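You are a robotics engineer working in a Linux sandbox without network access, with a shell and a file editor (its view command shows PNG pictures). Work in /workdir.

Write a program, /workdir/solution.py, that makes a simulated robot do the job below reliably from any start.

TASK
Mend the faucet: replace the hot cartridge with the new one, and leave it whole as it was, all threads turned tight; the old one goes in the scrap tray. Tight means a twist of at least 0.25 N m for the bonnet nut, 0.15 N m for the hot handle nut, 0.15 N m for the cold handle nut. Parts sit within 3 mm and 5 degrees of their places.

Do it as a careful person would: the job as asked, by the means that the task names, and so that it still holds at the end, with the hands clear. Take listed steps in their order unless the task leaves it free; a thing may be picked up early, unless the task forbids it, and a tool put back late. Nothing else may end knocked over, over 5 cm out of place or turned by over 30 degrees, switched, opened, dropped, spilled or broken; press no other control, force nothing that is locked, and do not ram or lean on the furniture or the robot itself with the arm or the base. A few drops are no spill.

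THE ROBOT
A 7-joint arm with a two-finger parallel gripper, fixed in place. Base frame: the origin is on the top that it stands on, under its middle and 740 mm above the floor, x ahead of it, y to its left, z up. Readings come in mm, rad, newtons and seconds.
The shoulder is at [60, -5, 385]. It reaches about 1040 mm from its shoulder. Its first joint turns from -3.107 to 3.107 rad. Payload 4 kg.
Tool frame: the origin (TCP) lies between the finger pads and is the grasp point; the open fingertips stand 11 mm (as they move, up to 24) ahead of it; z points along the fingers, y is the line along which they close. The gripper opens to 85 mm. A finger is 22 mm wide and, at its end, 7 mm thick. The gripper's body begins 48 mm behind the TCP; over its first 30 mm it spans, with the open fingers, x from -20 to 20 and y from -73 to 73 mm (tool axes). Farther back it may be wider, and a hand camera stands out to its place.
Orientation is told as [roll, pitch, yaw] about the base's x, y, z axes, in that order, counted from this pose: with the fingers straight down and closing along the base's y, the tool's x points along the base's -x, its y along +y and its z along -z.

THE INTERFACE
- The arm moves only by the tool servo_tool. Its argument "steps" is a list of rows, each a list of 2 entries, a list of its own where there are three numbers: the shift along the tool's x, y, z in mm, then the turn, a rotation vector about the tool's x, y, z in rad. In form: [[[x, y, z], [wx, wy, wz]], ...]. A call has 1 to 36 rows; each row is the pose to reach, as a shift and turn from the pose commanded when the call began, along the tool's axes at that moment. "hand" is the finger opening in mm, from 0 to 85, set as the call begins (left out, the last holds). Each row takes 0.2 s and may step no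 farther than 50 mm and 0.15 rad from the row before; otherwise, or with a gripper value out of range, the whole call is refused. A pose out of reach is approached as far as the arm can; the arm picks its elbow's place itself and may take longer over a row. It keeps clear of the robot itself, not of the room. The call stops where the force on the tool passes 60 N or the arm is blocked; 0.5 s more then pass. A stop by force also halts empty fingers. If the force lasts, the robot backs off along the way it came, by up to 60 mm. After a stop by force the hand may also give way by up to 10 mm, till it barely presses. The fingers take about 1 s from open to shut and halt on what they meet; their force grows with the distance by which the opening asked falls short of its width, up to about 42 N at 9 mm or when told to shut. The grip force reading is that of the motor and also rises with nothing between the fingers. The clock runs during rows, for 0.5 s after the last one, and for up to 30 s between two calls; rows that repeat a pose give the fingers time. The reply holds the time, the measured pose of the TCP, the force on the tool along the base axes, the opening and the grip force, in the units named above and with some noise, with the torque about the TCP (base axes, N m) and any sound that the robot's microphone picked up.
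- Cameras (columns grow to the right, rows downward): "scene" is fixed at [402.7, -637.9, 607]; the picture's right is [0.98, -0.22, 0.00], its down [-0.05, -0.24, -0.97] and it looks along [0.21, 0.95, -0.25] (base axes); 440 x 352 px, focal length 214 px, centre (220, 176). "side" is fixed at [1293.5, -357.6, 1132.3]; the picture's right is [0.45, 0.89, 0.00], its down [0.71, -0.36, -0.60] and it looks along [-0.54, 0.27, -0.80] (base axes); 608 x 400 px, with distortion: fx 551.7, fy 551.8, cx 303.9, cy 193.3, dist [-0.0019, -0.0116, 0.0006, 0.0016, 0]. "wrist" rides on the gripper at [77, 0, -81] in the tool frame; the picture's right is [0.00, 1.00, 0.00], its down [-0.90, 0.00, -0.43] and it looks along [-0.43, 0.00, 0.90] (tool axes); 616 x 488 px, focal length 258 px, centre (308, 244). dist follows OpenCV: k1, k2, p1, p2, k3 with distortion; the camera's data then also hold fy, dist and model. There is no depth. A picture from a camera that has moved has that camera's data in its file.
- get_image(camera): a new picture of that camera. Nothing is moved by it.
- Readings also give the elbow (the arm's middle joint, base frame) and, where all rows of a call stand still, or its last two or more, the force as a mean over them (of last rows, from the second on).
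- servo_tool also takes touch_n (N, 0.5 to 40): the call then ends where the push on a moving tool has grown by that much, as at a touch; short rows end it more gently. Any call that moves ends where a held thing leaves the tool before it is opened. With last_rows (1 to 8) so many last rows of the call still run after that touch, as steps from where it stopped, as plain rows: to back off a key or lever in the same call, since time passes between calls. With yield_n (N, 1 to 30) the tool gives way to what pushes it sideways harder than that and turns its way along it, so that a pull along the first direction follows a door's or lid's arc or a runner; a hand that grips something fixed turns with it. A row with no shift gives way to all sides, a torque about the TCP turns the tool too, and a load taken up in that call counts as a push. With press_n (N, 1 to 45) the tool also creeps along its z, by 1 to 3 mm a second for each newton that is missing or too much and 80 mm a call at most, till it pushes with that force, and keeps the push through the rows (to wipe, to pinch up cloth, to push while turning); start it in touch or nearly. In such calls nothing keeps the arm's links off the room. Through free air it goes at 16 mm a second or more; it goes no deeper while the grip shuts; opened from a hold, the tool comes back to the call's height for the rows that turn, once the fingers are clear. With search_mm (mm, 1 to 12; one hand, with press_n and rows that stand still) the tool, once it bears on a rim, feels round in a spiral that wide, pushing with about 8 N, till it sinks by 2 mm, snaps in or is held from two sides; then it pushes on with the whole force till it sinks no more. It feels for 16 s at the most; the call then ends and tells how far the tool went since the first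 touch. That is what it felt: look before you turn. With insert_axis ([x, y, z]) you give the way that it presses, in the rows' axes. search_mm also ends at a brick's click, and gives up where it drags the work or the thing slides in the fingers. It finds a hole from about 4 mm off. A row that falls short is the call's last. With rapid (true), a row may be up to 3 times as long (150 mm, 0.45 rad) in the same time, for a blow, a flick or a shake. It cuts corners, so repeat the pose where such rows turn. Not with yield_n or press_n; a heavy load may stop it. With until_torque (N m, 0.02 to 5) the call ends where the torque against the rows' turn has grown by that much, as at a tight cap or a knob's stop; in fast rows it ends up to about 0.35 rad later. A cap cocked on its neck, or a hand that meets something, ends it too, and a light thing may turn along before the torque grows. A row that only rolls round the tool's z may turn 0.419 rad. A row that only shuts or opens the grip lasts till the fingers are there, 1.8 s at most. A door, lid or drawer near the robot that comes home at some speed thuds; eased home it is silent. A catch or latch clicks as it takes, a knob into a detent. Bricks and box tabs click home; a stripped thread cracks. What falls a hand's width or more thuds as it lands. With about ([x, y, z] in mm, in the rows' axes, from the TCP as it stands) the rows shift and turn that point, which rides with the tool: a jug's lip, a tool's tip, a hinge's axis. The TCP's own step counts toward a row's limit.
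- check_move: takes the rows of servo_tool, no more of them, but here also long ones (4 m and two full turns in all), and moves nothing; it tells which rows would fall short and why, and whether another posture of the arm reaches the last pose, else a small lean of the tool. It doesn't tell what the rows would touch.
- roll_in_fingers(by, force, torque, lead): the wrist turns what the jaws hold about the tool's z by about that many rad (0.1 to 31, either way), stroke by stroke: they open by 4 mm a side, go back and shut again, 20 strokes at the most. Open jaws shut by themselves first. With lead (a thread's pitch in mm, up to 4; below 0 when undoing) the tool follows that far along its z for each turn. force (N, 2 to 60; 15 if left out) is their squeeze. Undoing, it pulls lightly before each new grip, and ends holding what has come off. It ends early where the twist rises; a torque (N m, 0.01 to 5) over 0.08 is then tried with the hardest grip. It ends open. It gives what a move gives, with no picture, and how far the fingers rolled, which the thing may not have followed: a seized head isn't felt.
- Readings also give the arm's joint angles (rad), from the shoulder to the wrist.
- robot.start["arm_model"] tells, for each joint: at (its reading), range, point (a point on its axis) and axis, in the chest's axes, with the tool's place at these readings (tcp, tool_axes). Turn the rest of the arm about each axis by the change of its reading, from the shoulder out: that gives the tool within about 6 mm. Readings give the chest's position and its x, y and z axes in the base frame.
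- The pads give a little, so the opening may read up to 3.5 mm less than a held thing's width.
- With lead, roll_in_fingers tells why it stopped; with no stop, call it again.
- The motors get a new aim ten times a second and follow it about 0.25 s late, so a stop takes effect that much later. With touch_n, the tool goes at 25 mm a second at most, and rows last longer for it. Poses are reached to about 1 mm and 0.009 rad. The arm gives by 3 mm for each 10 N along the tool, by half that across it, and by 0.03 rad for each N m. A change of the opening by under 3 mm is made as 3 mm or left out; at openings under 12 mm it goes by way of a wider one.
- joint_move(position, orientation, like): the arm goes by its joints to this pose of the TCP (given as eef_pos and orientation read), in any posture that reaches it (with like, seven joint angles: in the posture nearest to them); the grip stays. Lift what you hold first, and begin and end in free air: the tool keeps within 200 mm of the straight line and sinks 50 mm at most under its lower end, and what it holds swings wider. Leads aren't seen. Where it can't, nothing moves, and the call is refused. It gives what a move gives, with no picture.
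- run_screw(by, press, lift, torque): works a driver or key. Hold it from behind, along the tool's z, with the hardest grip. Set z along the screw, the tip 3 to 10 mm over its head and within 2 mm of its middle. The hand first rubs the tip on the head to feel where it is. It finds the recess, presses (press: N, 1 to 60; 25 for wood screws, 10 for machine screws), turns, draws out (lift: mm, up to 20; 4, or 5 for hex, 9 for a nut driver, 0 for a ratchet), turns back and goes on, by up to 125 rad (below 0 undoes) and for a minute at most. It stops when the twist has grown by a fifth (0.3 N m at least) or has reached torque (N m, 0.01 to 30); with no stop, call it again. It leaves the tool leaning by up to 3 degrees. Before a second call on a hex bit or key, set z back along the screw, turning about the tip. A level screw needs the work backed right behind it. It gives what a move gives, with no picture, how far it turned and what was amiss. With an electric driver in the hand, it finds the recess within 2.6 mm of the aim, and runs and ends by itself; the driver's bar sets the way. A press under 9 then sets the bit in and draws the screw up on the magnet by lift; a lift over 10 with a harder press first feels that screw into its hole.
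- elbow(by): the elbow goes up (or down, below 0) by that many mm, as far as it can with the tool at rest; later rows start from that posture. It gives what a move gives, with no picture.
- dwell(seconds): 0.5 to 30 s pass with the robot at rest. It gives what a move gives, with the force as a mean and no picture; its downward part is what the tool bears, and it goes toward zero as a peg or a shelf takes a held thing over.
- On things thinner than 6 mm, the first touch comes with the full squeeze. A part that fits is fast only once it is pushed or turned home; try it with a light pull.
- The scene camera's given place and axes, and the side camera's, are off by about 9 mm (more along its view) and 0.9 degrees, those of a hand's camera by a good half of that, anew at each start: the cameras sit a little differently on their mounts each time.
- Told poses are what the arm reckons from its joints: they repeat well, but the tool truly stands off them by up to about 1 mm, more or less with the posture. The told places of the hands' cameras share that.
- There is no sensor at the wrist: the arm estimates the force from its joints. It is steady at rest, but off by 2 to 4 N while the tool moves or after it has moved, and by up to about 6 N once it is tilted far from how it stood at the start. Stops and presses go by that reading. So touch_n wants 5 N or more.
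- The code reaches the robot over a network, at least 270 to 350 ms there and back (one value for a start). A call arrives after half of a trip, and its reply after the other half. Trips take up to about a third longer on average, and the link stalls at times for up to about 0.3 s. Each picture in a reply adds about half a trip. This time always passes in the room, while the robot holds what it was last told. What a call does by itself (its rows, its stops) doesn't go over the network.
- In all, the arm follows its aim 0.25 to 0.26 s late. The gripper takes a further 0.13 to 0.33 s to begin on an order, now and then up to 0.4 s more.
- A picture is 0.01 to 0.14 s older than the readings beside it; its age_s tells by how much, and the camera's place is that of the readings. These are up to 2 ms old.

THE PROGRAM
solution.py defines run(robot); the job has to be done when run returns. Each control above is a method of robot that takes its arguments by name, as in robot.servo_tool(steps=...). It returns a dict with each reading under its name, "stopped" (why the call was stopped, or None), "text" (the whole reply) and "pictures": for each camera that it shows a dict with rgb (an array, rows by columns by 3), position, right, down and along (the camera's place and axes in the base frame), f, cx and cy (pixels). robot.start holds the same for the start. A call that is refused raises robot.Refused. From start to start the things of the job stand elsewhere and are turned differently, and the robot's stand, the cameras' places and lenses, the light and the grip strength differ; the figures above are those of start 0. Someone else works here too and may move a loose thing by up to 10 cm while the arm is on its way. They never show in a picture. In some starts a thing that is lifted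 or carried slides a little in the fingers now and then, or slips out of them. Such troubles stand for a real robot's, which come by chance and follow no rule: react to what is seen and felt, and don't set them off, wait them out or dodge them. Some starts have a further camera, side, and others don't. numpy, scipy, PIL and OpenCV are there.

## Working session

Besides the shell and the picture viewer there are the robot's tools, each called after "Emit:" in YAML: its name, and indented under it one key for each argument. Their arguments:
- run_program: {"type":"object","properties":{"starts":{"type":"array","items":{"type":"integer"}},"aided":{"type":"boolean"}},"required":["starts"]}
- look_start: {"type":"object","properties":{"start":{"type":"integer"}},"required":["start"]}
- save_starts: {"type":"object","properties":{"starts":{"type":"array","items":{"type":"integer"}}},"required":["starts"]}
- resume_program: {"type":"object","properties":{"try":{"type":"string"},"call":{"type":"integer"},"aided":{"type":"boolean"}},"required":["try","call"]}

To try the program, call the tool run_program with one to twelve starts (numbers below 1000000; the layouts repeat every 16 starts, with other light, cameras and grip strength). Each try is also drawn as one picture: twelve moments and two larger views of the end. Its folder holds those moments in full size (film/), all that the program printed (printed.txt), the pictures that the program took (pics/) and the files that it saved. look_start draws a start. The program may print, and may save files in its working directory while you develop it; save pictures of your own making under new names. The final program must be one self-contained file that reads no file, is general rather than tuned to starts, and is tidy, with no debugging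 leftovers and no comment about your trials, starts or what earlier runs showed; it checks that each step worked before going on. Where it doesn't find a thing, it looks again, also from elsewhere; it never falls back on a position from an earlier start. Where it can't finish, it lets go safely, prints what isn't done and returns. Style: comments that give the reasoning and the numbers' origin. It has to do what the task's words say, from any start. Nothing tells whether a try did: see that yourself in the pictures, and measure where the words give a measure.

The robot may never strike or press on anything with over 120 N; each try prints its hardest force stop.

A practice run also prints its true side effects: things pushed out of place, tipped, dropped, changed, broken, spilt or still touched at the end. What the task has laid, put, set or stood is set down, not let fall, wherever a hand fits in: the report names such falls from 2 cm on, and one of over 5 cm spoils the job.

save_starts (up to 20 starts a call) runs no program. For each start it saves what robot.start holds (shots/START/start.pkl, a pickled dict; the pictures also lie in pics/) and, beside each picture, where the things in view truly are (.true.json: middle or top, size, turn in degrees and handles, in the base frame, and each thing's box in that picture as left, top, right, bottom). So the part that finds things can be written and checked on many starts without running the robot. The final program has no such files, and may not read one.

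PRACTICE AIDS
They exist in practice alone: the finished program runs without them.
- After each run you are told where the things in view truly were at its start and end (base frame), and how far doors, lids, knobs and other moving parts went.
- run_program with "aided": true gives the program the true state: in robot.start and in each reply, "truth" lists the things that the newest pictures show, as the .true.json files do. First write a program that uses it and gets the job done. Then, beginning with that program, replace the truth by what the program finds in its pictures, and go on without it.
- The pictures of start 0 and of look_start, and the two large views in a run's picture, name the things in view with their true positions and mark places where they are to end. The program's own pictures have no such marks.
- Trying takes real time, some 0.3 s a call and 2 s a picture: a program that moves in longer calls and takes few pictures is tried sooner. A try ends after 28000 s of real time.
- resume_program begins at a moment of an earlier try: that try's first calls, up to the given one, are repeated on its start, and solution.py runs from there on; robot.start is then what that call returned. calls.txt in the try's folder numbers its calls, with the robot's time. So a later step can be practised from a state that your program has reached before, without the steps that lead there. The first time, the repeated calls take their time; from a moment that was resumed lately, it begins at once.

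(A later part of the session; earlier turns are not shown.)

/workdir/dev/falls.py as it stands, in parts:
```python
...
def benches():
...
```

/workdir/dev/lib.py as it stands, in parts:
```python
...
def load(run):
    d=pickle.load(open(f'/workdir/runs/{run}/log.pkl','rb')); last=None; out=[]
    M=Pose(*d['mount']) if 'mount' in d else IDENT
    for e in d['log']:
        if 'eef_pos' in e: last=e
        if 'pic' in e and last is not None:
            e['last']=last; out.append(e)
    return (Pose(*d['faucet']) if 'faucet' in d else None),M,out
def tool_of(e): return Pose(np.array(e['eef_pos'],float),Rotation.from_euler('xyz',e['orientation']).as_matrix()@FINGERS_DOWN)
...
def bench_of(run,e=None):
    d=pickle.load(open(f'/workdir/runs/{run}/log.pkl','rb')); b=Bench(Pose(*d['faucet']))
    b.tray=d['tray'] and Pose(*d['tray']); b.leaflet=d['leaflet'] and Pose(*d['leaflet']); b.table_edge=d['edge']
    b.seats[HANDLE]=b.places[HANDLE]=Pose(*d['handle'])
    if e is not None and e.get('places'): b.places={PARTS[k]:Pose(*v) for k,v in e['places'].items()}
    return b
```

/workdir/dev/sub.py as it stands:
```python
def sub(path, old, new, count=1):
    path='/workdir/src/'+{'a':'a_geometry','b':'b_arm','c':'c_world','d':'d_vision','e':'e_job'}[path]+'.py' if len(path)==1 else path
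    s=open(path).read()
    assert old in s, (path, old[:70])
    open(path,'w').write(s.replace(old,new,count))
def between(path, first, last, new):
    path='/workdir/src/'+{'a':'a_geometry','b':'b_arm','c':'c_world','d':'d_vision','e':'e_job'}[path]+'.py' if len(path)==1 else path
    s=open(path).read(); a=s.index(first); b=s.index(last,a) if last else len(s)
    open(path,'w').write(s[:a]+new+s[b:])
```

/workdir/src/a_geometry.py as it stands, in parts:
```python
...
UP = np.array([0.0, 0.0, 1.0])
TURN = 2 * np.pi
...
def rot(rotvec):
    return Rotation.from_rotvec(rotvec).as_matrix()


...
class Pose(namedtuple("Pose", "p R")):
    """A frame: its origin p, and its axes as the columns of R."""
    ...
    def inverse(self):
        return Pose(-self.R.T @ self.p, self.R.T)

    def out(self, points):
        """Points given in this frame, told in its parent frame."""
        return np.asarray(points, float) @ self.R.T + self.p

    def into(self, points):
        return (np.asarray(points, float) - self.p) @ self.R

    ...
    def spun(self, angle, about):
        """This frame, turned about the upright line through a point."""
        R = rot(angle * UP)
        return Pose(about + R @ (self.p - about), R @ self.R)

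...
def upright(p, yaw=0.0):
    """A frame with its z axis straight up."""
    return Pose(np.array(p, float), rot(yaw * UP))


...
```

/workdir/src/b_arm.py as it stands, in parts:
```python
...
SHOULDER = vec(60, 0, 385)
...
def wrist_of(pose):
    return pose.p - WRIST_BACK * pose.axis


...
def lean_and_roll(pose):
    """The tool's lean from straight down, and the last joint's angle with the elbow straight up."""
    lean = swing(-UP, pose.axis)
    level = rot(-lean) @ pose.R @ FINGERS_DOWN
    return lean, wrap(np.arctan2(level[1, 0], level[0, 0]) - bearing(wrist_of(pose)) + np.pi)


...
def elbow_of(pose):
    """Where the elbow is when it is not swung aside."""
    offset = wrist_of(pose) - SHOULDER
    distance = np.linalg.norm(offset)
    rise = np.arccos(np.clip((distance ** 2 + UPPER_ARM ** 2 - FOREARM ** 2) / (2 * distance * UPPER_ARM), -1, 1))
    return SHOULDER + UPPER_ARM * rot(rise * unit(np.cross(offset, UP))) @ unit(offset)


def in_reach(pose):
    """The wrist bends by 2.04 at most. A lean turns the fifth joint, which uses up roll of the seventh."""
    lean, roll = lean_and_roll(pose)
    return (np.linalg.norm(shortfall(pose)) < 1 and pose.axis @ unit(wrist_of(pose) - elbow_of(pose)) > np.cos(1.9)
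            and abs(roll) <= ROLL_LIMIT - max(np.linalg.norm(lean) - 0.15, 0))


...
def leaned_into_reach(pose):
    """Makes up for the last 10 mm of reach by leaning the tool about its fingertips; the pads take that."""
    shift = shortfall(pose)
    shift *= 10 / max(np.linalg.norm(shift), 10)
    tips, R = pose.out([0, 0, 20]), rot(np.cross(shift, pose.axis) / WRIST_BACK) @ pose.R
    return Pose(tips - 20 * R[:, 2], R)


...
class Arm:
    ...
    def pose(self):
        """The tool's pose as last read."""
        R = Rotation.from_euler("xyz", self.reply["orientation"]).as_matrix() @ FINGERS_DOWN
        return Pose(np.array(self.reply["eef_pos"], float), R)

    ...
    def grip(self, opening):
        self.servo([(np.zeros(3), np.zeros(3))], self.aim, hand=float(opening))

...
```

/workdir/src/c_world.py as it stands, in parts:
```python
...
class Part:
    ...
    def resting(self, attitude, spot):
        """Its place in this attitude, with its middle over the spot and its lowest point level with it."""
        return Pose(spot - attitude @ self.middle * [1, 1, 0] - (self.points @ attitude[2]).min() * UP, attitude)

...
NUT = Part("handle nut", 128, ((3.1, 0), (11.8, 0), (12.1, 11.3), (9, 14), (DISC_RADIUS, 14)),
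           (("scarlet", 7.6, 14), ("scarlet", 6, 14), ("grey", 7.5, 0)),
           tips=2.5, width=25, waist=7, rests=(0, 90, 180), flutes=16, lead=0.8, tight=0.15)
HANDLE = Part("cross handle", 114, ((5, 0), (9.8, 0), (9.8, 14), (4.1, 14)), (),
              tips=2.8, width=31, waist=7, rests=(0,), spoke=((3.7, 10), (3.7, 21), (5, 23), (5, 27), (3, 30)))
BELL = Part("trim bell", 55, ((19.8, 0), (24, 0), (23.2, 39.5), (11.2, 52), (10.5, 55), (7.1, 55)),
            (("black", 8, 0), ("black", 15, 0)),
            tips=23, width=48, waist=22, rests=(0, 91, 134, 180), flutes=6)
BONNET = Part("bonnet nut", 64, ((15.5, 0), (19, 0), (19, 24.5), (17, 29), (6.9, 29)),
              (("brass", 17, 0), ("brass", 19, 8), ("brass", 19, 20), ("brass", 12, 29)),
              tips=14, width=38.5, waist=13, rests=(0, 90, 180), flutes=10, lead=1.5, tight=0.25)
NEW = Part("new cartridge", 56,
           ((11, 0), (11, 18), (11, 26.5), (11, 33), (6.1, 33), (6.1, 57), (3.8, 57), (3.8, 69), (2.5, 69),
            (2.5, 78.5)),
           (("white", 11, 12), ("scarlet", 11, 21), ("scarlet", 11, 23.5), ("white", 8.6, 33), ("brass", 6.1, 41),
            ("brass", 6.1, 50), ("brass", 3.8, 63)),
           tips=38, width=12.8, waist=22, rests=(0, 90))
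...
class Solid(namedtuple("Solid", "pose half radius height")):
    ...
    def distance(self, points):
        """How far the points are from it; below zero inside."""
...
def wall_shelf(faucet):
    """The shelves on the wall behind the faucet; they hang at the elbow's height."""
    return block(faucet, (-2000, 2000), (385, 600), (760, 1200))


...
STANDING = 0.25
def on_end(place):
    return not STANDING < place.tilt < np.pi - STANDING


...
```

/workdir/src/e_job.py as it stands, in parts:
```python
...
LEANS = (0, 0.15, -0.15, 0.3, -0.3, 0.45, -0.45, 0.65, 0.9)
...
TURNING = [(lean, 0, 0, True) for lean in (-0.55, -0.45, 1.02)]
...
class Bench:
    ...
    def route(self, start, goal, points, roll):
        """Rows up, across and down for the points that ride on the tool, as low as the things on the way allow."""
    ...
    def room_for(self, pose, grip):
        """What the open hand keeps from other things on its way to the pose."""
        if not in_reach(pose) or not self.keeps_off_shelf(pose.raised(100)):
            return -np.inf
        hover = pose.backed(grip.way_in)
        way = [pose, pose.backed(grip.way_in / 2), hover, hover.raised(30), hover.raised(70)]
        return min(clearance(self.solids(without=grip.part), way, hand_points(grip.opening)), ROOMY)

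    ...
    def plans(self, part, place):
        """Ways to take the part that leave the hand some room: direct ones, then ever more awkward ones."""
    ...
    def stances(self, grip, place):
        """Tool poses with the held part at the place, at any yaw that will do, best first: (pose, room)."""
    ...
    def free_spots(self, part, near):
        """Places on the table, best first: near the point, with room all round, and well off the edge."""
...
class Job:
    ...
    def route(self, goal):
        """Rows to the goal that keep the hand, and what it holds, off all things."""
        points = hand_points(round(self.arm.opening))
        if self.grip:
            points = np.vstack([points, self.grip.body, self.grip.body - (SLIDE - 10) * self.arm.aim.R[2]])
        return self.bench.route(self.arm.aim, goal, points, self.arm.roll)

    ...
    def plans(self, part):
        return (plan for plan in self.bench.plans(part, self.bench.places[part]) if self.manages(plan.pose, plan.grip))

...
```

```bash
cd /workdir; head -c 1500 runs/035_start4/printed.txt | cut -c1-150; dev/py <<'E'
D=pickle.load(open('/workdir/runs/035_start4/log.pkl','rb')); L=D['log']; F=Pose(*D['faucet']); sh=wall_shelf(F)
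for e in L[640:680]:
    if e['call']=='check_move': print(e['n'],e['stack'][:6],e['text'][:130])
    elif 'eef_pos' in e: print(e['n'],e['call'][:5],[s for s in e['stack'] if s not in ('servo','follow','glide')][:2],e['eef_pos'],np.round(e['orientation'],1),'el',np.round(F.into(e['elbow'])),round(sh.distance(np.array(e['elbow']))),np.round(e['joint angles'],1),(e['stopped'] or '')[:20])
E
```

```text
While taking off the handle nut: it slipped out of the fingers.
  115 EXAMINE NO handle nut off [-82.0, 53.0, 0.0] t 0 vs 0 0.17 11
  134 EXAMINE NO handle nut off [115.0, -517.0, -0.0] t 0 vs 180 0.08 -66
While x bonnet nut: test drop.
  338 park bonnet nut 180 -> 90
  388 park bonnet nut 90 -> 0
   cycle 272 bonnet nut 304 s
While x cross handle: test drop.
  479 examine cross handle off [0.0, -2.0, 2.0] t 0 vs 2 0.48 207
  487 track cross handle off [-1.0, -2.0, 2.0] t 0 vs 2 0.54 shown 1.00
While x cross handle: it slipped out of the fingers.
  535 examine cross handle off [-0.0, -1.0, 2.0] t 180 vs 176 0.46 163
  535 make room cross handle [-257.0, -18.0, 5.0]
  535 FAILED cross handle the hand cannot get at the cross handle
   cycle 433 cross handle 194 s
While x handle nut: test drop.
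  604 park handle nut 180 -> 90
  653 park handle nut 90 -> 0
While x handle nut: the arm was stopped in free air: stopped in row 3: the arm was blocked (upper arm on something outside); the commanded pose is now
While x handle nut: the arm was stopped in free air: stopped in row 3: the arm was blocked (upper arm on something outside); the commanded pose is now
While x handle nut: the arm was stopped in free air: stopped in row 6: the arm was blocked (upper arm on something outside); the commanded pose is now
While x handle nut: the arm was stopped in free air: stopped in row 6: the arm was blocked (upper arm on something outside); the
642 ['can_follow', 'manages', '<genexpr>', 'approach', 'take', 'take_squarely'] every row is in reach
643 ['can_follow', 'manages', '<genexpr>', 'first_manageable', 'suits', 'approach'] every row is in reach
644 servo ['grip', 'hover'] [379.0, -219.0, 97.1] [ 0.  -0.   1.1] el [403.  63. 681.] 332 [-0.2  0.8  0.6  2.1 -0.8  0.5 -0.7] 
645 servo ['travel', 'hover'] [383.2, -223.6, 87.3] [ 0.1 -0.1  1.3] el [377.  72. 662.] 328 [-0.3  0.8  0.5  1.9 -0.7  0.7 -0.5] 
646 servo ['travel', 'hover'] [386.0, -237.4, 69.8] [ 0.1 -0.3  1.6] el [329. 107. 623.] 310 [-0.4  1.   0.4  1.7 -0.6  0.9 -0.3] 
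647 servo ['travel', 'hover'] [383.8, -260.2, 52.6] [ 0.  -0.5  2. ] el [284. 153. 568.] 301 [-0.6  1.1  0.3  1.4 -0.4  1.2 -0. ] 
648 servo ['travel', 'hover'] [382.7, -265.3, 49.9] [ 0.  -0.5  2.1] el [278. 161. 557.] 302 [-0.6  1.1  0.3  1.4 -0.4  1.2  0. ] 
649 servo ['line', 'settle'] [382.1, -264.5, 46.0] [ 0.  -0.6  2.1] el [276. 163. 553.] 303 [-0.6  1.2  0.3  1.4 -0.4  1.2  0. ] 
650 servo ['feel', 'go_round'] [375.9, -254.4, 28.2] [ 0.  -0.6  2.1] el [273. 160. 546.] 310 [-0.6  1.2  0.3  1.4 -0.4  1.2  0.1] 
651 servo ['grip', 'close_on'] [376.1, -254.5, 28.3] [ 0.  -0.6  2.1] el [273. 160. 546.] 310 [-0.6  1.2  0.3  1.4 -0.4  1.2  0.1] 
652 servo ['lift_off', 'take'] [376.3, -254.7, 57.5] [-0.  -0.5  2.1] el [284. 161. 569.] 294 [-0.6  1.1  0.3  1.4 -0.4  1.2  0. ] 
653 servo ['lift_off', 'take'] [375.7, -254.4, 91.4] [ 0.  -0.5  2.1] el [296. 157. 592.] 284 [-0.6  1.1  0.3  1.4 -0.4  1.3  0. ] 
654 ['can_follow', 'manages', '<genexpr>', 'first_manageable', 'park', 'park'] every row is in reach
655 servo ['travel', 'set_down'] [359.0, -274.5, 87.2] [-0.2 -0.4  2.3] el [315. 206. 628.] 222 [-0.7  0.9  0.2  1.6 -0.4  1.   0.3] 
656 servo ['travel', 'set_down'] [344.2, -291.1, 81.2] [-0.4  0.   2.5] el [354. 309. 661.] 125 [-1.1  0.9 -0.   1.9 -0.6  0.6  0.9] 
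657 servo ['travel', 'set_down'] [340.2, -286.3, 74.7] [-0.4  0.4  2.7] el [425. 483. 614.] 146 [-1.6  1.  -0.6  2.1 -0.7  0.2  1.6] 
658 servo ['travel', 'set_down'] [339.1, -283.9, 71.9] [-0.4  0.5  2.7] el [441. 513. 593.] 167 [-1.7  1.1 -0.6  2.2 -0.6  0.1  1.6] stopped in row 3: th
659 servo ['travel', 'set_down'] [341.5, -291.1, 77.8] [-0.4  0.2  2.6] el [388. 400. 651.] 109 [-1.4  0.9 -0.3  2.  -0.7  0.4  1.3] 
660 dwell ['wait', 'persist'] [341.5, -290.7, 77.6] [-0.4  0.2  2.6] el [387. 401. 650.] 110 [-1.4  0.9 -0.3  2.  -0.7  0.4  1.3] 
661 servo ['lift_off', 'free_hand'] [341.3, -290.8, 110.9] [-0.4  0.2  2.6] el [406. 382. 679.] 81 [-1.3  0.8 -0.3  2.  -0.7  0.5  1.3] 
662 servo ['lift_off', 'free_hand'] [340.7, -290.4, 119.8] [-0.4  0.2  2.6] el [411. 377. 686.] 75 [-1.3  0.8 -0.3  2.  -0.6  0.5  1.3] stopped in row 3: th
663 servo ['lift_off', 'free_hand'] [341.0, -291.4, 90.3] [-0.4  0.2  2.6] el [394. 393. 662.] 98 [-1.4  0.9 -0.3  2.  -0.7  0.4  1.3] 
664 dwell ['wait', 'persist'] [341.1, -291.4, 90.4] [-0.4  0.2  2.6] el [394. 393. 662.] 98 [-1.4  0.9 -0.3  2.  -0.7  0.4  1.3] 
665 servo ['lift_off', 'free_hand'] [339.9, -290.9, 119.3] [-0.4  0.2  2.6] el [411. 376. 686.] 75 [-1.3  0.8 -0.3  2.  -0.6  0.5  1.2] stopped in row 6: th
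666 servo ['lift_off', 'free_hand'] [341.8, -290.9, 93.1] [-0.4  0.2  2.6] el [395. 391. 664.] 96 [-1.3  0.8 -0.3  2.  -0.7  0.4  1.3] 
667 dwell ['wait', 'persist'] [341.8, -290.9, 93.3] [-0.4  0.2  2.6] el [395. 391. 665.] 95 [-1.3  0.8 -0.3  2.  -0.7  0.4  1.3] 
668 servo ['lift_off', 'free_hand'] [341.7, -289.3, 120.2] [-0.4  0.2  2.6] el [410. 374. 687.] 74 [-1.3  0.8 -0.3  2.  -0.6  0.5  1.2] stopped in row 6: th
669 servo ['lift_off', 'free_hand'] [340.6, -291.9, 96.2] [-0.4  0.2  2.6] el [399. 393. 667.] 93 [-1.4  0.8 -0.3  2.  -0.7  0.4  1.3] 
670 dwell ['wait', 'persist'] [340.6, -291.9, 96.3] [-0.4  0.2  2.6] el [399. 393. 667.] 93 [-1.4  0.8 -0.3  2.  -0.7  0.4  1.3] 
671 servo ['lift_off', 'free_hand'] [340.8, -290.3, 120.5] [-0.4  0.2  2.6] el [413. 379. 687.] 73 [-1.3  0.8 -0.3  2.  -0.6  0.5  1.2] stopped in row 6: th
672 servo ['lift_off', 'free_hand'] [340.3, -292.0, 98.7] [-0.4  0.2  2.6] el [400. 392. 669.] 91 [-1.4  0.8 -0.3  2.  -0.7  0.4  1.3] 
673 dwell ['wait', 'persist'] [340.4, -292.0, 98.8] [-0.4  0.2  2.6] el [400. 392. 669.] 91 [-1.4  0.8 -0.3  2.  -0.6  0.4  1.3] 
674 servo ['lift_off', 'free_hand'] [340.6, -291.2, 120.3] [-0.4  0.2  2.6] el [413. 379. 687.] 73 [-1.3  0.8 -0.3  2.  -0.6  0.5  1.2] stopped in row 6: th
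675 servo ['lift_off', 'free_hand'] [340.7, -291.3, 102.2] [-0.4  0.2  2.6] el [401. 389. 671.] 89 [-1.4  0.8 -0.3  2.  -0.6  0.4  1.3] 
676 dwell ['wait', 'persist'] [340.8, -291.3, 102.2] [-0.4  0.2  2.6] el [401. 389. 671.] 89 [-1.4  0.8 -0.3  2.  -0.6  0.4  1.3] 
677 servo ['lift_off', 'free_hand'] [341.2, -289.4, 121.3] [-0.4  0.2  2.6] el [413. 379. 687.] 73 [-1.3  0.8 -0.3  2.  -0.6  0.5  1.2] stopped in row 6: th
678 servo ['lift_off', 'free_hand'] [340.5, -291.7, 104.6] [-0.4  0.2  2.6] el [403. 388. 674.] 86 [-1.4  0.8 -0.3  2.  -0.6  0.4  1.3] 
679 dwell ['wait', 'persist'] [340.5, -291.8, 104.8] [-0.4  0.2  2.6] el [403. 388. 674.] 86 [-1.4  0.8 -0.3  2.  -0.6  0.4  1.3] 
680 servo ['lift_off', 'free_hand'] [340.6, -291.4, 120.4] [-0.4  0.2  2.6] el [413. 379. 687.] 73 [-1.3  0.8 -0.3  2.  -0.6  0.5  1.2] stopped in row 5: th
```

View /workdir/runs/035_start4/film.png

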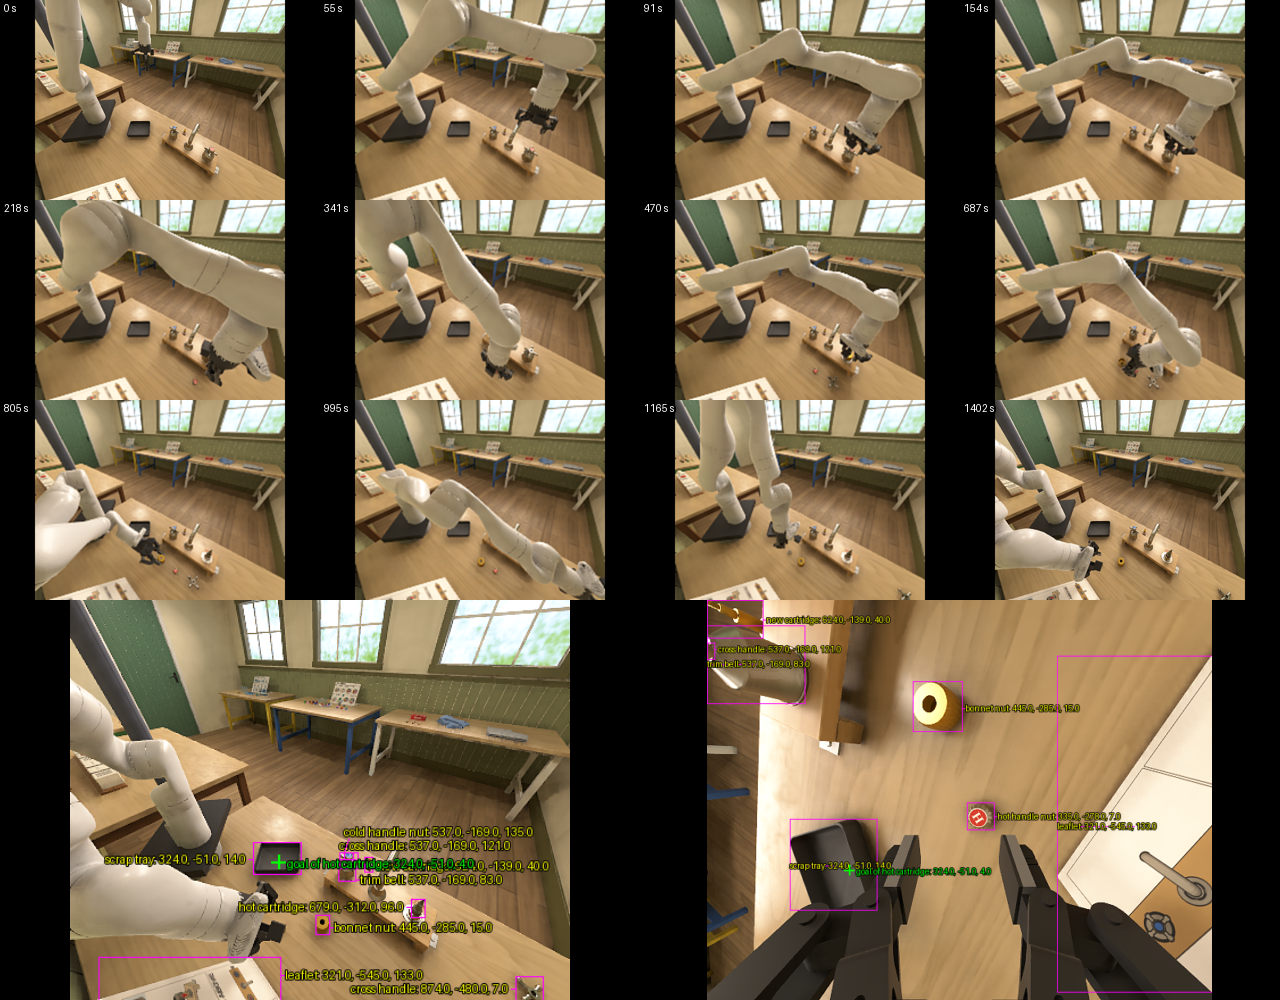

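```bash
cd /workdir; dev/py <<'E'
for run in ('035_start4','034_start52','028_start4','028_start20'):
    D=pickle.load(open(f'/workdir/runs/{run}/log.pkl','rb')); L=D['log']; F=Pose(*D['faucet']); sh=wall_shelf(F)
    print(run,'shoulder',round(sh.distance(SHOULDER)),np.round(F.into(SHOULDER)),'elbow calls',[e['n'] for e in L if e['call']=='elbow'])
    s=''
    for e in L[:659]:
        if 'eef_pos' in e and 'elbow' in e:
            T=tool_of(e); d=sh.distance(np.array(e['elbow'])); nom=sh.distance(elbow_of(T))
            if d<170 or nom-d>60: s+=' %d:%s,%d/%d,l%.1f'%(e['n'],[x for x in e['stack'] if x not in ('servo','follow','glide','travel','line')][0][:6],d,nom,np.pi-T.tilt)
    print(s)
E
```

```text
035_start4 shoulder 411 [658. 218. 385.] elbow calls [141, 165, 264, 342, 351, 353, 355, 358, 392, 402, 404, 568, 571, 627, 630, 633]
 136:look_f,313/386,l0.0 137:look_f,276/364,l0.0 138:look_f,237/334,l0.0 139:look_f,204/298,l0.0 140:look_f,177/258,l0.0 262:set_do,196/266,l0.0 263:set_do,157/233,l0.0 350:look_f,153/208,l0.7 354:look_f,166/203,l0.2 355:mind_e,166/203,l0.2 356:look_f,165/214,l0.0 401:look_f,155/208,l0.6 402:mind_e,163/208,l0.6 569:look_f,157/218,l0.0 626:look_f,159/196,l0.0 627:mind_e,159/196,l0.0 628:look_f,136/191,l0.0 630:mind_e,163/191,l0.0 631:look_f,163/193,l0.0 633:mind_e,163/193,l0.0 656:set_do,124/130,l0.4 657:set_do,145/114,l0.6 658:set_do,167/119,l0.6 659:set_do,109/114,l0.5
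034_start52 shoulder 410 [658. 218. 385.] elbow calls [195, 322, 487]
 2:look_f,162/192,l0.2 3:look_f,167/189,l0.3 5:look_f,168/213,l0.1 28:look_f,266/336,l0.0 29:look_f,261/338,l0.0 31:look_f,266/338,l0.0 32:look_f,277/338,l0.0 193:set_do,188/265,l0.0 194:set_do,131/230,l0.0 269:look_f,300/362,l0.0 270:look_f,278/351,l0.0 272:look_f,272/352,l0.0 273:look_f,267/354,l0.0 274:look_f,266/356,l0.0 276:grip,265/356,l0.0 277:hover,275/362,l0.0 278:hover,294/373,l0.0 279:hover,307/379,l0.0 281:settle,309/381,l0.0 282:feel,334/403,l0.0 283:grip,333/403,l0.0 285:lift_o,318/389,l0.0 286:lift_o,302/375,l0.0 287:put_on,264/340,l0.0 288:put_on,258/330,l0.0 289:put_on,269/330,l0.0 320:hover,181/255,l0.0 321:hover,142/221,l0.0 415:put_on,198/259,l0.0 485:hover,217/301,l0.0 486:hover,176/285,l0.0
028_start4 shoulder 410 [658. 218. 385.] elbow calls []
 156:set_do,134/222,l0.0 157:set_do,176/248,l0.0 158:settle,180/250,l0.0 159:feel,200/264,l0.0 160:grip,200/264,l0.0 161:back_o,183/252,l0.0 163:grip,183/253,l0.0 204:look_f,281/360,l0.0 206:look_f,276/354,l0.0 208:look_f,300/363,l0.0 213:hover,306/380,l0.0 214:hover,308/385,l0.0 216:settle,310/387,l0.0 217:feel,335/407,l0.0 218:grip,335/407,l0.0 220:lift_o,305/381,l0.0 246:hover,185/252,l0.0 248:settle,186/253,l0.0 249:feel,202/264,l0.0 250:grip,203/264,l0.0 252:lift_o,164/239,l0.0 524:look_f,145/217,l0.3 526:look_f,170/237,l0.0 534:look_f,155/150,l0.0 536:look_f,106/155,l0.0 638:look_f,190/288,l0.0 640:look_f,159/224,l0.0 652:look_f,153/259,l0.0 653:look_f,170/238,l0.0
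028_start20 shoulder 411 [659. 216. 385.] elbow calls []
 95:look_f,166/244,l0.0 97:look_f,156/246,l0.0 213:look_f,286/362,l0.0 215:look_f,276/353,l0.0 222:hover,303/372,l0.0 223:hover,306/384,l0.0 225:settle,307/384,l0.0 226:feel,331/404,l0.0 227:grip,331/404,l0.0 229:lift_o,301/379,l0.0 337:hover,208/270,l0.0 339:settle,210/271,l0.0 343:lift_o,198/263,l0.0 353:hover,89/227,l0.0 354:hover,178/280,l0.0 356:settle,182/282,l0.0 357:feel,199/293,l0.0 358:grip,199/292,l0.0 359:wait,199/292,l0.0 360:grip,199/292,l0.0 361:back_o,161/269,l0.0 362:look_f,88/229,l0.0 364:look_f,136/226,l0.0 370:look_f,191/260,l0.0 372:look_f,131/246,l0.0 374:grip,131/246,l0.0 375:hover,178/280,l0.0 377:settle,181/281,l0.0 378:feel,199/292,l0.0 379:grip,198/292,l0.0 380:wait,198/292,l0.0 381:grip,198/292,l0.0 382:back_o,160/269,l0.0 383:look_f,86/229,l0.0 385:look_f,131/227,l0.0 391:look_f,191/259,l0.0 393:look_f,129/244,l0.0 395:grip,130/244,l0.0 396:hover,178/282,l0.0 398:settle,181/285,l0.0 399:feel,198/296,l0.0 400:grip,198/296,l0.0 402:lift_o,140/256,l0.0 403:put_on,86/230,l0.0 404:put_on,105/237,l0.0 405:wait,105/237,l0.0 406:lift_o,76/223,l0.0 407:lift_o,83/225,l0.0 408:wait,82/224,l0.0 409:lift_o,76/222,l0.0 410:lift_o,81/224,l0.0 411:wait,81/224,l0.0 412:lift_o,75/222,l0.0 413:lift_o,81/223,l0.0 414:wait,81/223,l0.0 415:lift_o,76/221,l0.0 416:lift_o,80/223,l0.0 417:wait,80/223,l0.0 418:lift_o,75/221,l0.0 419:lift_o,81/222,l0.0 420:wait,81/222,l0.0 421:lift_o,85/220,l0.0 422:lift_o,89/221,l0.0 423:wait,90/221,l0.0 424:lift_o,76/206,l0.0 441:lift_o,167/233,l0.0 446:stand_,168/222,l0.0
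```

```bash
cd /workdir; python3 - <<'E'
exec(open('dev/sub.py').read())
between('e','''        """The arm's links reach up to 95''','    def route(self, start','''        """The arm's links reach up to 95 mm from the line between its joints; a lean swings the elbow aside."""
        links = np.linspace(elbow_of(pose), wrist_of(pose), 4)
        return wall_shelf(self.faucet).distance(links).min() > 110 + 150 * min(np.pi - pose.tilt, 0.5)

''')
E
dev/py <<'E'
D=pickle.load(open('/workdir/runs/035_start9/log.pkl','rb'));L=D['log'];F=Pose(*D['faucet'])
for e in L[1040:1320]:
    if e['call']=='check_move': print(e['n'],[s for s in e['stack'][2:7] if s[0]!='<'],e['text'][:200])
    elif 'eef_pos' in e and ('close_on' in e['stack'] or ('let_go' in e['stack'] and 'grip' in e['stack'])): print(e['n'],[s for s in e['stack'] if s not in ('servo','follow','glide')][:2],e['eef_pos'],np.round(F.into(e['eef_pos'])),e['orientation'],np.round(e['joint angles'],1))
E
```

```text
1060 ['grip', 'close_on'] [527.3, 410.9, 22.3] [265.  77.  22.] [0.005, 0.15, 2.308] [ 0.8  1.2  0.   1.1  0.2  0.9 -1.7]
1073 ['grip', 'let_go'] [467.2, 83.1, 22.1] [ -10. -112.   22.] [0.007, 0.147, 2.569] [ 0.4  0.9  0.1  2.1  0.3  0.1 -1.2]
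1088 ['approach', 'take', 'take_squarely', 'exercise'] every row is in reach
1097 ['grip', 'close_on'] [464.1, 85.6, 21.2] [ -10. -108.   21.] [-0.002, -0.003, 2.579] [ 0.2  0.9 -0.   2.   0.1  0.2 -0.9]
1104 ['grip', 'let_go'] [432.8, 53.7, 21.1] [ -55. -108.   21.] [-0.002, -0.003, 2.579] [ 0.1  0.9 -0.   2.1  0.1  0.1 -0.8]
1118 ['approach', 'take', 'take_squarely', 'exercise'] every row is in reach
1127 ['grip', 'close_on'] [432.5, 54.0, 21.4] [ -55. -108.   21.] [-0.002, 0.004, 2.579] [ 0.1  0.9 -0.   2.1  0.1  0.1 -0.8]
1134 ['grip', 'let_go'] [400.8, 22.3, 21.4] [-100. -108.   21.] [-0.002, 0.004, 2.579] [ 0.1  0.9 -0.   2.2  0.1  0.  -0.7]
1149 ['approach', 'take', 'take_squarely', 'exercise'] every row is in reach
1157 ['grip', 'close_on'] [401.0, 22.1, 21.5] [-100. -108.   21.] [0.0, 0.0, 2.571] [ 0.1  0.9 -0.   2.2  0.   0.  -0.7]
1164 ['grip', 'let_go'] [315.7, -63.0, 21.5] [-220. -108.   21.] [-0.002, -0.002, 2.307] [-0.2  0.9  0.   2.4  0.1 -0.2 -0.7]
1178 ['approach', 'take', 'take_squarely', 'exercise'] every row is in reach
1186 ['grip', 'close_on'] [315.6, -63.3, 21.2] [-220. -108.   21.] [-0.003, 0.002, 2.314] [-0.2  0.9  0.   2.5  0.1 -0.2 -0.7]
1192 ['grip', 'let_go'] [316.3, -62.9, 21.1] [-220. -108.   21.] [-0.003, 0.002, 2.314] [-0.2  0.9  0.   2.5  0.1 -0.2 -0.7]
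1206 ['approach', 'take', 'take_squarely', 'exercise'] every row is in reach
1214 ['grip', 'close_on'] [315.8, -62.7, 21.8] [-220. -108.   22.] [0.002, -0.002, 2.312] [-0.2  0.9  0.   2.4  0.1 -0.2 -0.7]
1227 ['grip', 'let_go'] [612.7, 235.1, 21.8] [ 201. -107.   22.] [0.002, 0.002, 2.313] [ 0.4  1.1 -0.1  1.2  0.1  0.8 -1.3]
1242 ['approach', 'take', 'take_squarely', 'exercise'] every row is in reach
1252 ['grip', 'close_on'] [613.8, 234.4, 21.8] [ 201. -109.   22.] [0.002, 0.003, 2.337] [ 0.4  1.1 -0.   1.2  0.   0.8 -1.2]
1258 ['grip', 'let_go'] [612.6, 234.0, 22.0] [ 200. -108.   22.] [0.002, 0.003, 2.337] [ 0.4  1.1 -0.   1.2  0.1  0.8 -1.2]
1273 ['approach', 'take', 'take_squarely', 'exercise'] every row is in reach
1283 ['grip', 'close_on'] [612.5, 233.8, 21.5] [ 200. -108.   21.] [-0.002, 0.0, 2.325] [ 0.4  1.1 -0.   1.2  0.   0.8 -1.2]
1290 ['grip', 'let_go'] [644.0, 266.2, 21.5] [ 245. -108.   21.] [-0.002, 0.0, 3.11] [ 0.4  1.2 -0.2  1.   0.2  0.9 -0.6]
1305 ['approach', 'take', 'take_squarely', 'exercise'] would fall short: row 29, 30, 31, 32, 33, 34, 35, 36 (row 29: joint 7 at its end (1 is at the shoulder); short by 2.0 mm and 0.698 rad; another posture of the arm reaches the last pose)
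1306 ['approach', 'take', 'take_squarely', 'exercise'] every row is in reach
1307 ['first_manageable', 'suits', 'approach', 'take'] every row is in reach
1314 ['grip', 'close_on'] [643.7, 257.3, 21.8] [ 238. -114.   22.] [0.002, 1.017, -1.611] [-0.5  1.7 -1.1  1.2  0.3  0.7  1.7]
1317 ['first_manageable', 'park', 'park', 'take_squarely'] every row is in reach
```

```bash
cd /workdir; dev/py <<'E'
import time
F,M,E=load('035_start9')
e=[x for x in E if x['n']<=1087][-1]; b=bench_of('035_start9',e)
pl=b.places[HANDLE]; print(np.round(pl.p),pl.tilt)
for kind in TURNING:
    plan=b.plan(HANDLE,pl,*kind)
    print(kind,plan and (plan.room,np.round(lean_and_roll(plan.pose)[1],2)))
    if plan:
        t0=time.time(); n=0; why={}
        for spot in b.free_spots(HANDLE,pl.p)[::6]:
            for spin in np.arange(24)*TURN/24:
                place=HANDLE.resting(plan.rest,spot)
                pose=leaned_into_reach(place.spun(spin, place.out(HANDLE.middle)) @ plan.grip.held.inverse())
                r=b.room_for(pose,plan.grip)
                k='reach' if not in_reach(pose) else 'shelf' if r==-np.inf else 'room' if r<10 else 'ok'
                why[k]=why.get(k,0)+1
        print('  lean after',np.pi-pose.tilt,why,time.time()-t0)
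E
```

```text
[464.  85.  14.] 3.137999266004426
(-0.55, 0, 0, True) (15.0, np.float64(-0.55))
  lean after 1.2687634920745299 {'reach': 118, 'room': 26} 0.4504883289337158
(-0.45, 0, 0, True) None
(1.02, 0, 0, True) (np.float64(1.2287294472631929), np.float64(1.54))
  lean after 0.768548163752107 {'room': 51, 'reach': 65, 'ok': 28} 1.2429656982421875
```

```bash
cd /workdir; python3 - <<'E'
exec(open('dev/sub.py').read())
between('e','    def parkings(self','    def tray_stances','''    def table_stances(self, grip, rest, near):
        """For each free spot, the tool poses that rest the held part there."""
        for spot in self.free_spots(grip.part, near):
            yield [pose for pose, room in self.stances(grip, grip.part.resting(rest, spot)) if room >= 10]

    def parkings(self, grip, rest, near):
        """Tool poses that rest the held part on the table; first those from where it can be taken directly."""
        leads_on, second_best = {}, []

        def handy(place):
            if grip.part.spoke and not on_end(place):
                place = upright(place.p * [1, 1, 0])
            for kind in [(0,)] if place.tilt < STANDING else TURNING:
                plan = self.plan(grip.part, place, *kind)
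                if plan and plan.room >= 8:
                    # Whether there is room to set the part down again after a turn only depends on the lean.
                    if kind not in leads_on:
                        leads_on[kind] = kind not in TURNING or any(self.table_stances(plan.grip, plan.rest, near))
                    if leads_on[kind]:
                        return True
            return False

        for poses in self.table_stances(grip, rest, near):
            # Unless it ends upright, the way that it points decides whether it can be turned further.
            for pose in poses[:1] if rest[2, 2] > 0.9 else poses:
                if handy(pose @ grip.held):
                    yield pose
                else:
                    second_best.append(pose)
        yield from second_best

''')
E
cat > /tmp/sim.py <<'E'
exec(open('/workdir/dev/lib.py').read())
exec(open('/workdir/dev/falls.py').read().split('if __name__')[0])
import time
B=benches()
for k in eval(sys.argv[1]):
    b=B[k]; s=f'{k}:'
    for part,tilt in ((HANDLE,180),(NUT,180),(BONNET,180),(BELL,180),(BELL,134),(NEW,90)):
        t0=time.time(); old=dict(b.places); b.bad_spots=[]
        spot=b.free_spots(part,b.faucet.p)[0]
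        b.places[part]=part.resting(rot(0.7*UP)@rot([0,np.radians(tilt),0]),spot)
        seq=[]
        for i in range(8):
            place=b.places[part]
            turns=lambda rest: abs(rest[2,2]-place.R[2,2])>0.5
            suits=lambda plan: not turns(plan.rest) or next(b.parkings(plan.grip,plan.rest,plan.pose.p),None)
            plan=next(chain(filter(suits,b.plans(part,place)),b.plans(part,place)),None)
            if plan is None: seq.append('NOPLAN'); break
            if plan.direct and place.tilt<STANDING: break
            del b.places[part]
            if not turns(plan.rest): b.bad_spots.append(plan.pose.p)
            pose=next(b.parkings(plan.grip,plan.rest,plan.pose.p),None) or next(b.parkings(plan.grip,place.R,plan.pose.p),None)
            if pose is None: seq.append('NOPARK'); break
            new=pose@plan.grip.held
            if part.spoke and not on_end(new): new=upright(new.p*[1,1,0],0.3)
            b.places[part]=new; seq.append(round(np.degrees(new.tilt)))
        s+=f' {part.name[:5]}{tilt}{seq}{time.time()-t0:.0f}s'; b.places=old
    print(s,flush=True)
E
(timeout 560 python3 /tmp/sim.py "[4,9,0,1,2,3,5,6]" > /tmp/s1.txt 2>&1 & timeout 560 python3 /tmp/sim.py "[7,8,10,11,12,13,14,15]" > /tmp/s2.txt 2>&1; wait); cat /tmp/s1.txt /tmp/s2.txt
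```

```text
4: cross180[0]10s handl180[90, 0]8s bonne180[90, 0]2s trim 180[90, 0]5s trim 134[90, 0]2s new c90[0]1s
9: cross180[180, 0]16s handl180[90, 90, 0]15s bonne180[90, 90, 0]12s trim 180[90, 90, 0]10s trim 134[90, 0]6s new c90[90, 0]6s
0: cross180[180, 0]33s handl180[90, 0]9s bonne180[90, 0]5s trim 180[90, 0]3s trim 134[90, 0]2s new c90[90, 0]1s
1: cross180[180, 0]53s handl180[90, 0]2s bonne180[90, 0]10s trim 180[90, 0]2s trim 134[90, 0]2s new c90[90, 0]1s
2: cross180[180, 0]97s handl180[90, 90, 0]58s bonne180[90, 90, 0]70s trim 180[90, 0]2s trim 134[90, 0]2s new c90[90, 0]2s
3: cross180[180, 0]38s handl180[90, 0]13s bonne180[90, 0]4s trim 180[90, 0]2s trim 134[90, 0]1s new c90[90, 0]1s
7: cross180[180, 0]24s handl180[90, 0]26s bonne180[90, 90, 0]34s trim 180[180, 90, 0]13s trim 134[90, 0]7s new c90[90, 0]5s
8: cross180[0]14s handl180[90, 0]39s bonne180[90, 0]22s trim 180[90, 0]2s trim 134[90, 0]2s new c90[90, 0]20s
10: cross180[0]29s handl180[90, 0]18s bonne180[90, 0]19s trim 180[90, 0]4s trim 134[90, 0]6s new c90[0]3s
11: cross180[180, 0]28s handl180[90, 90, 0]29s bonne180[90, 90, 0]67s trim 180[90, 90, 0]19s trim 134[90, 0]46s new c90['NOPLAN']1s
```

```bash
cd /workdir; pgrep -af sim.py; cat /tmp/s1.txt /tmp/s2.txt | cut -c1-60; sed -n '/^def clearance/,$p' dev/falls.py; grep -n "def table_stances" src/e_job.py; dev/py <<'E'
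exec(open('/workdir/dev/falls.py').read().split('if __name__')[0])
b=benches()[11]; part=NEW
spot=b.free_spots(part,b.faucet.p)[0]; pl=part.resting(rot(0.7*UP)@rot([0,np.pi/2,0]),spot); b.places[part]=pl
print(np.round(b.faucet.into(spot)),{p.name:np.round(b.faucet.into(x.p)).tolist() for p,x in b.places.items()})
for kind in TURNING+[(l,) for l in LEANS]:
    p=b.plan(part,pl,*kind); print(kind,p and p.room)
E
```

```text
4: cross180[0]10s handl180[90, 0]8s bonne180[90, 0]2s trim 1
9: cross180[180, 0]16s handl180[90, 90, 0]15s bonne180[90, 9
0: cross180[180, 0]33s handl180[90, 0]9s bonne180[90, 0]5s t
1: cross180[180, 0]53s handl180[90, 0]2s bonne180[90, 0]10s 
2: cross180[180, 0]97s handl180[90, 90, 0]58s bonne180[90, 9
3: cross180[180, 0]38s handl180[90, 0]13s bonne180[90, 0]4s 
7: cross180[180, 0]24s handl180[90, 0]26s bonne180[90, 90, 0
8: cross180[0]14s handl180[90, 0]39s bonne180[90, 0]22s trim
10: cross180[0]29s handl180[90, 0]18s bonne180[90, 0]19s tri
11: cross180[180, 0]28s handl180[90, 90, 0]29s bonne180[90, 
def clearance(solids, poses, points):
    cloud = np.vstack([pose.out(points) for pose in poses])
    c=np.array([s.pose.out([0,0,s.height/2]) for s in solids]); r=np.array([np.hypot(np.hypot(*s.half)+s.radius,s.height/2) for s in solids])
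    lb=np.sqrt(np.maximum(((cloud**2).sum(1)[:,None]-2*cloud@c.T).min(0)+(c**2).sum(1),0))-r
    best=np.inf
    for i in np.argsort(lb):
        if lb[i]>=min(best,40): return min(best,lb[i])
        best=min(best,solids[i].distance(cloud).min())
    return best
def nearest(b,part,place):
    groups=dict(stand=[ROBOT_STAND],faucet=faucet_solids(b.faucet),tray=tray_solids(b.tray),parts=[s for p,x in b.places.items() if p is not part and p is not OLD for s in p.solids(x)])
    if b.leaflet: groups['leaflet']=leaflet_solids(b.leaflet)
    body=place.out(part.points)
    d={k:min(s.distance(np.vstack([body,body*[1,1,0]+42*UP])).min() for s in v) for k,v in groups.items()}
    return '+'.join(k for k in sorted(d,key=d.get) if d[k]<max(min(d.values())+0.1,15))
272:    def table_stances(self, grip, rest, near):
[-130.   11.    0.] {'old cartridge': [0.0, 0.0, 56.0], 'new cartridge': [-169.0, 14.0, 11.0], 'handle nut': [-145.0, -50.0, -0.0], 'cross handle': [-85.0, 104.0, -0.0], 'trim bell': [6.0, 101.0, 0.0], 'bonnet nut': [126.0, 116.0, -0.0]}
(-0.55, 0, 0, True) -16.426360250519522
(-0.45, 0, 0, True) -11.748882591128307
(1.02, 0, 0, True) -inf
(0,) -11.094032340368045
(0.15,) -inf
(-0.15,) -2.6086138446970324
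(0.3,) -inf
(-0.3,) -1.7451256480528556
(0.45,) -inf
(-0.45,) -11.748882591128307
(0.65,) -inf
(0.9,) -inf
```

```bash
cd /workdir && ls && wc -l src/*.py && cat dev/mk.sh
```

```text
__pycache__
dev
pics
runs
shots
solution.py
src
start0
   122 src/a_geometry.py
   278 src/b_arm.py
   284 src/c_world.py
   432 src/d_vision.py
   915 src/e_job.py
  2031 total
#!/bin/sh
cd /workdir && cat src/*.py dev/log.py dev/dev.py dev/$1.py > solution.py && python3 -m py_compile solution.py && echo built $1
```

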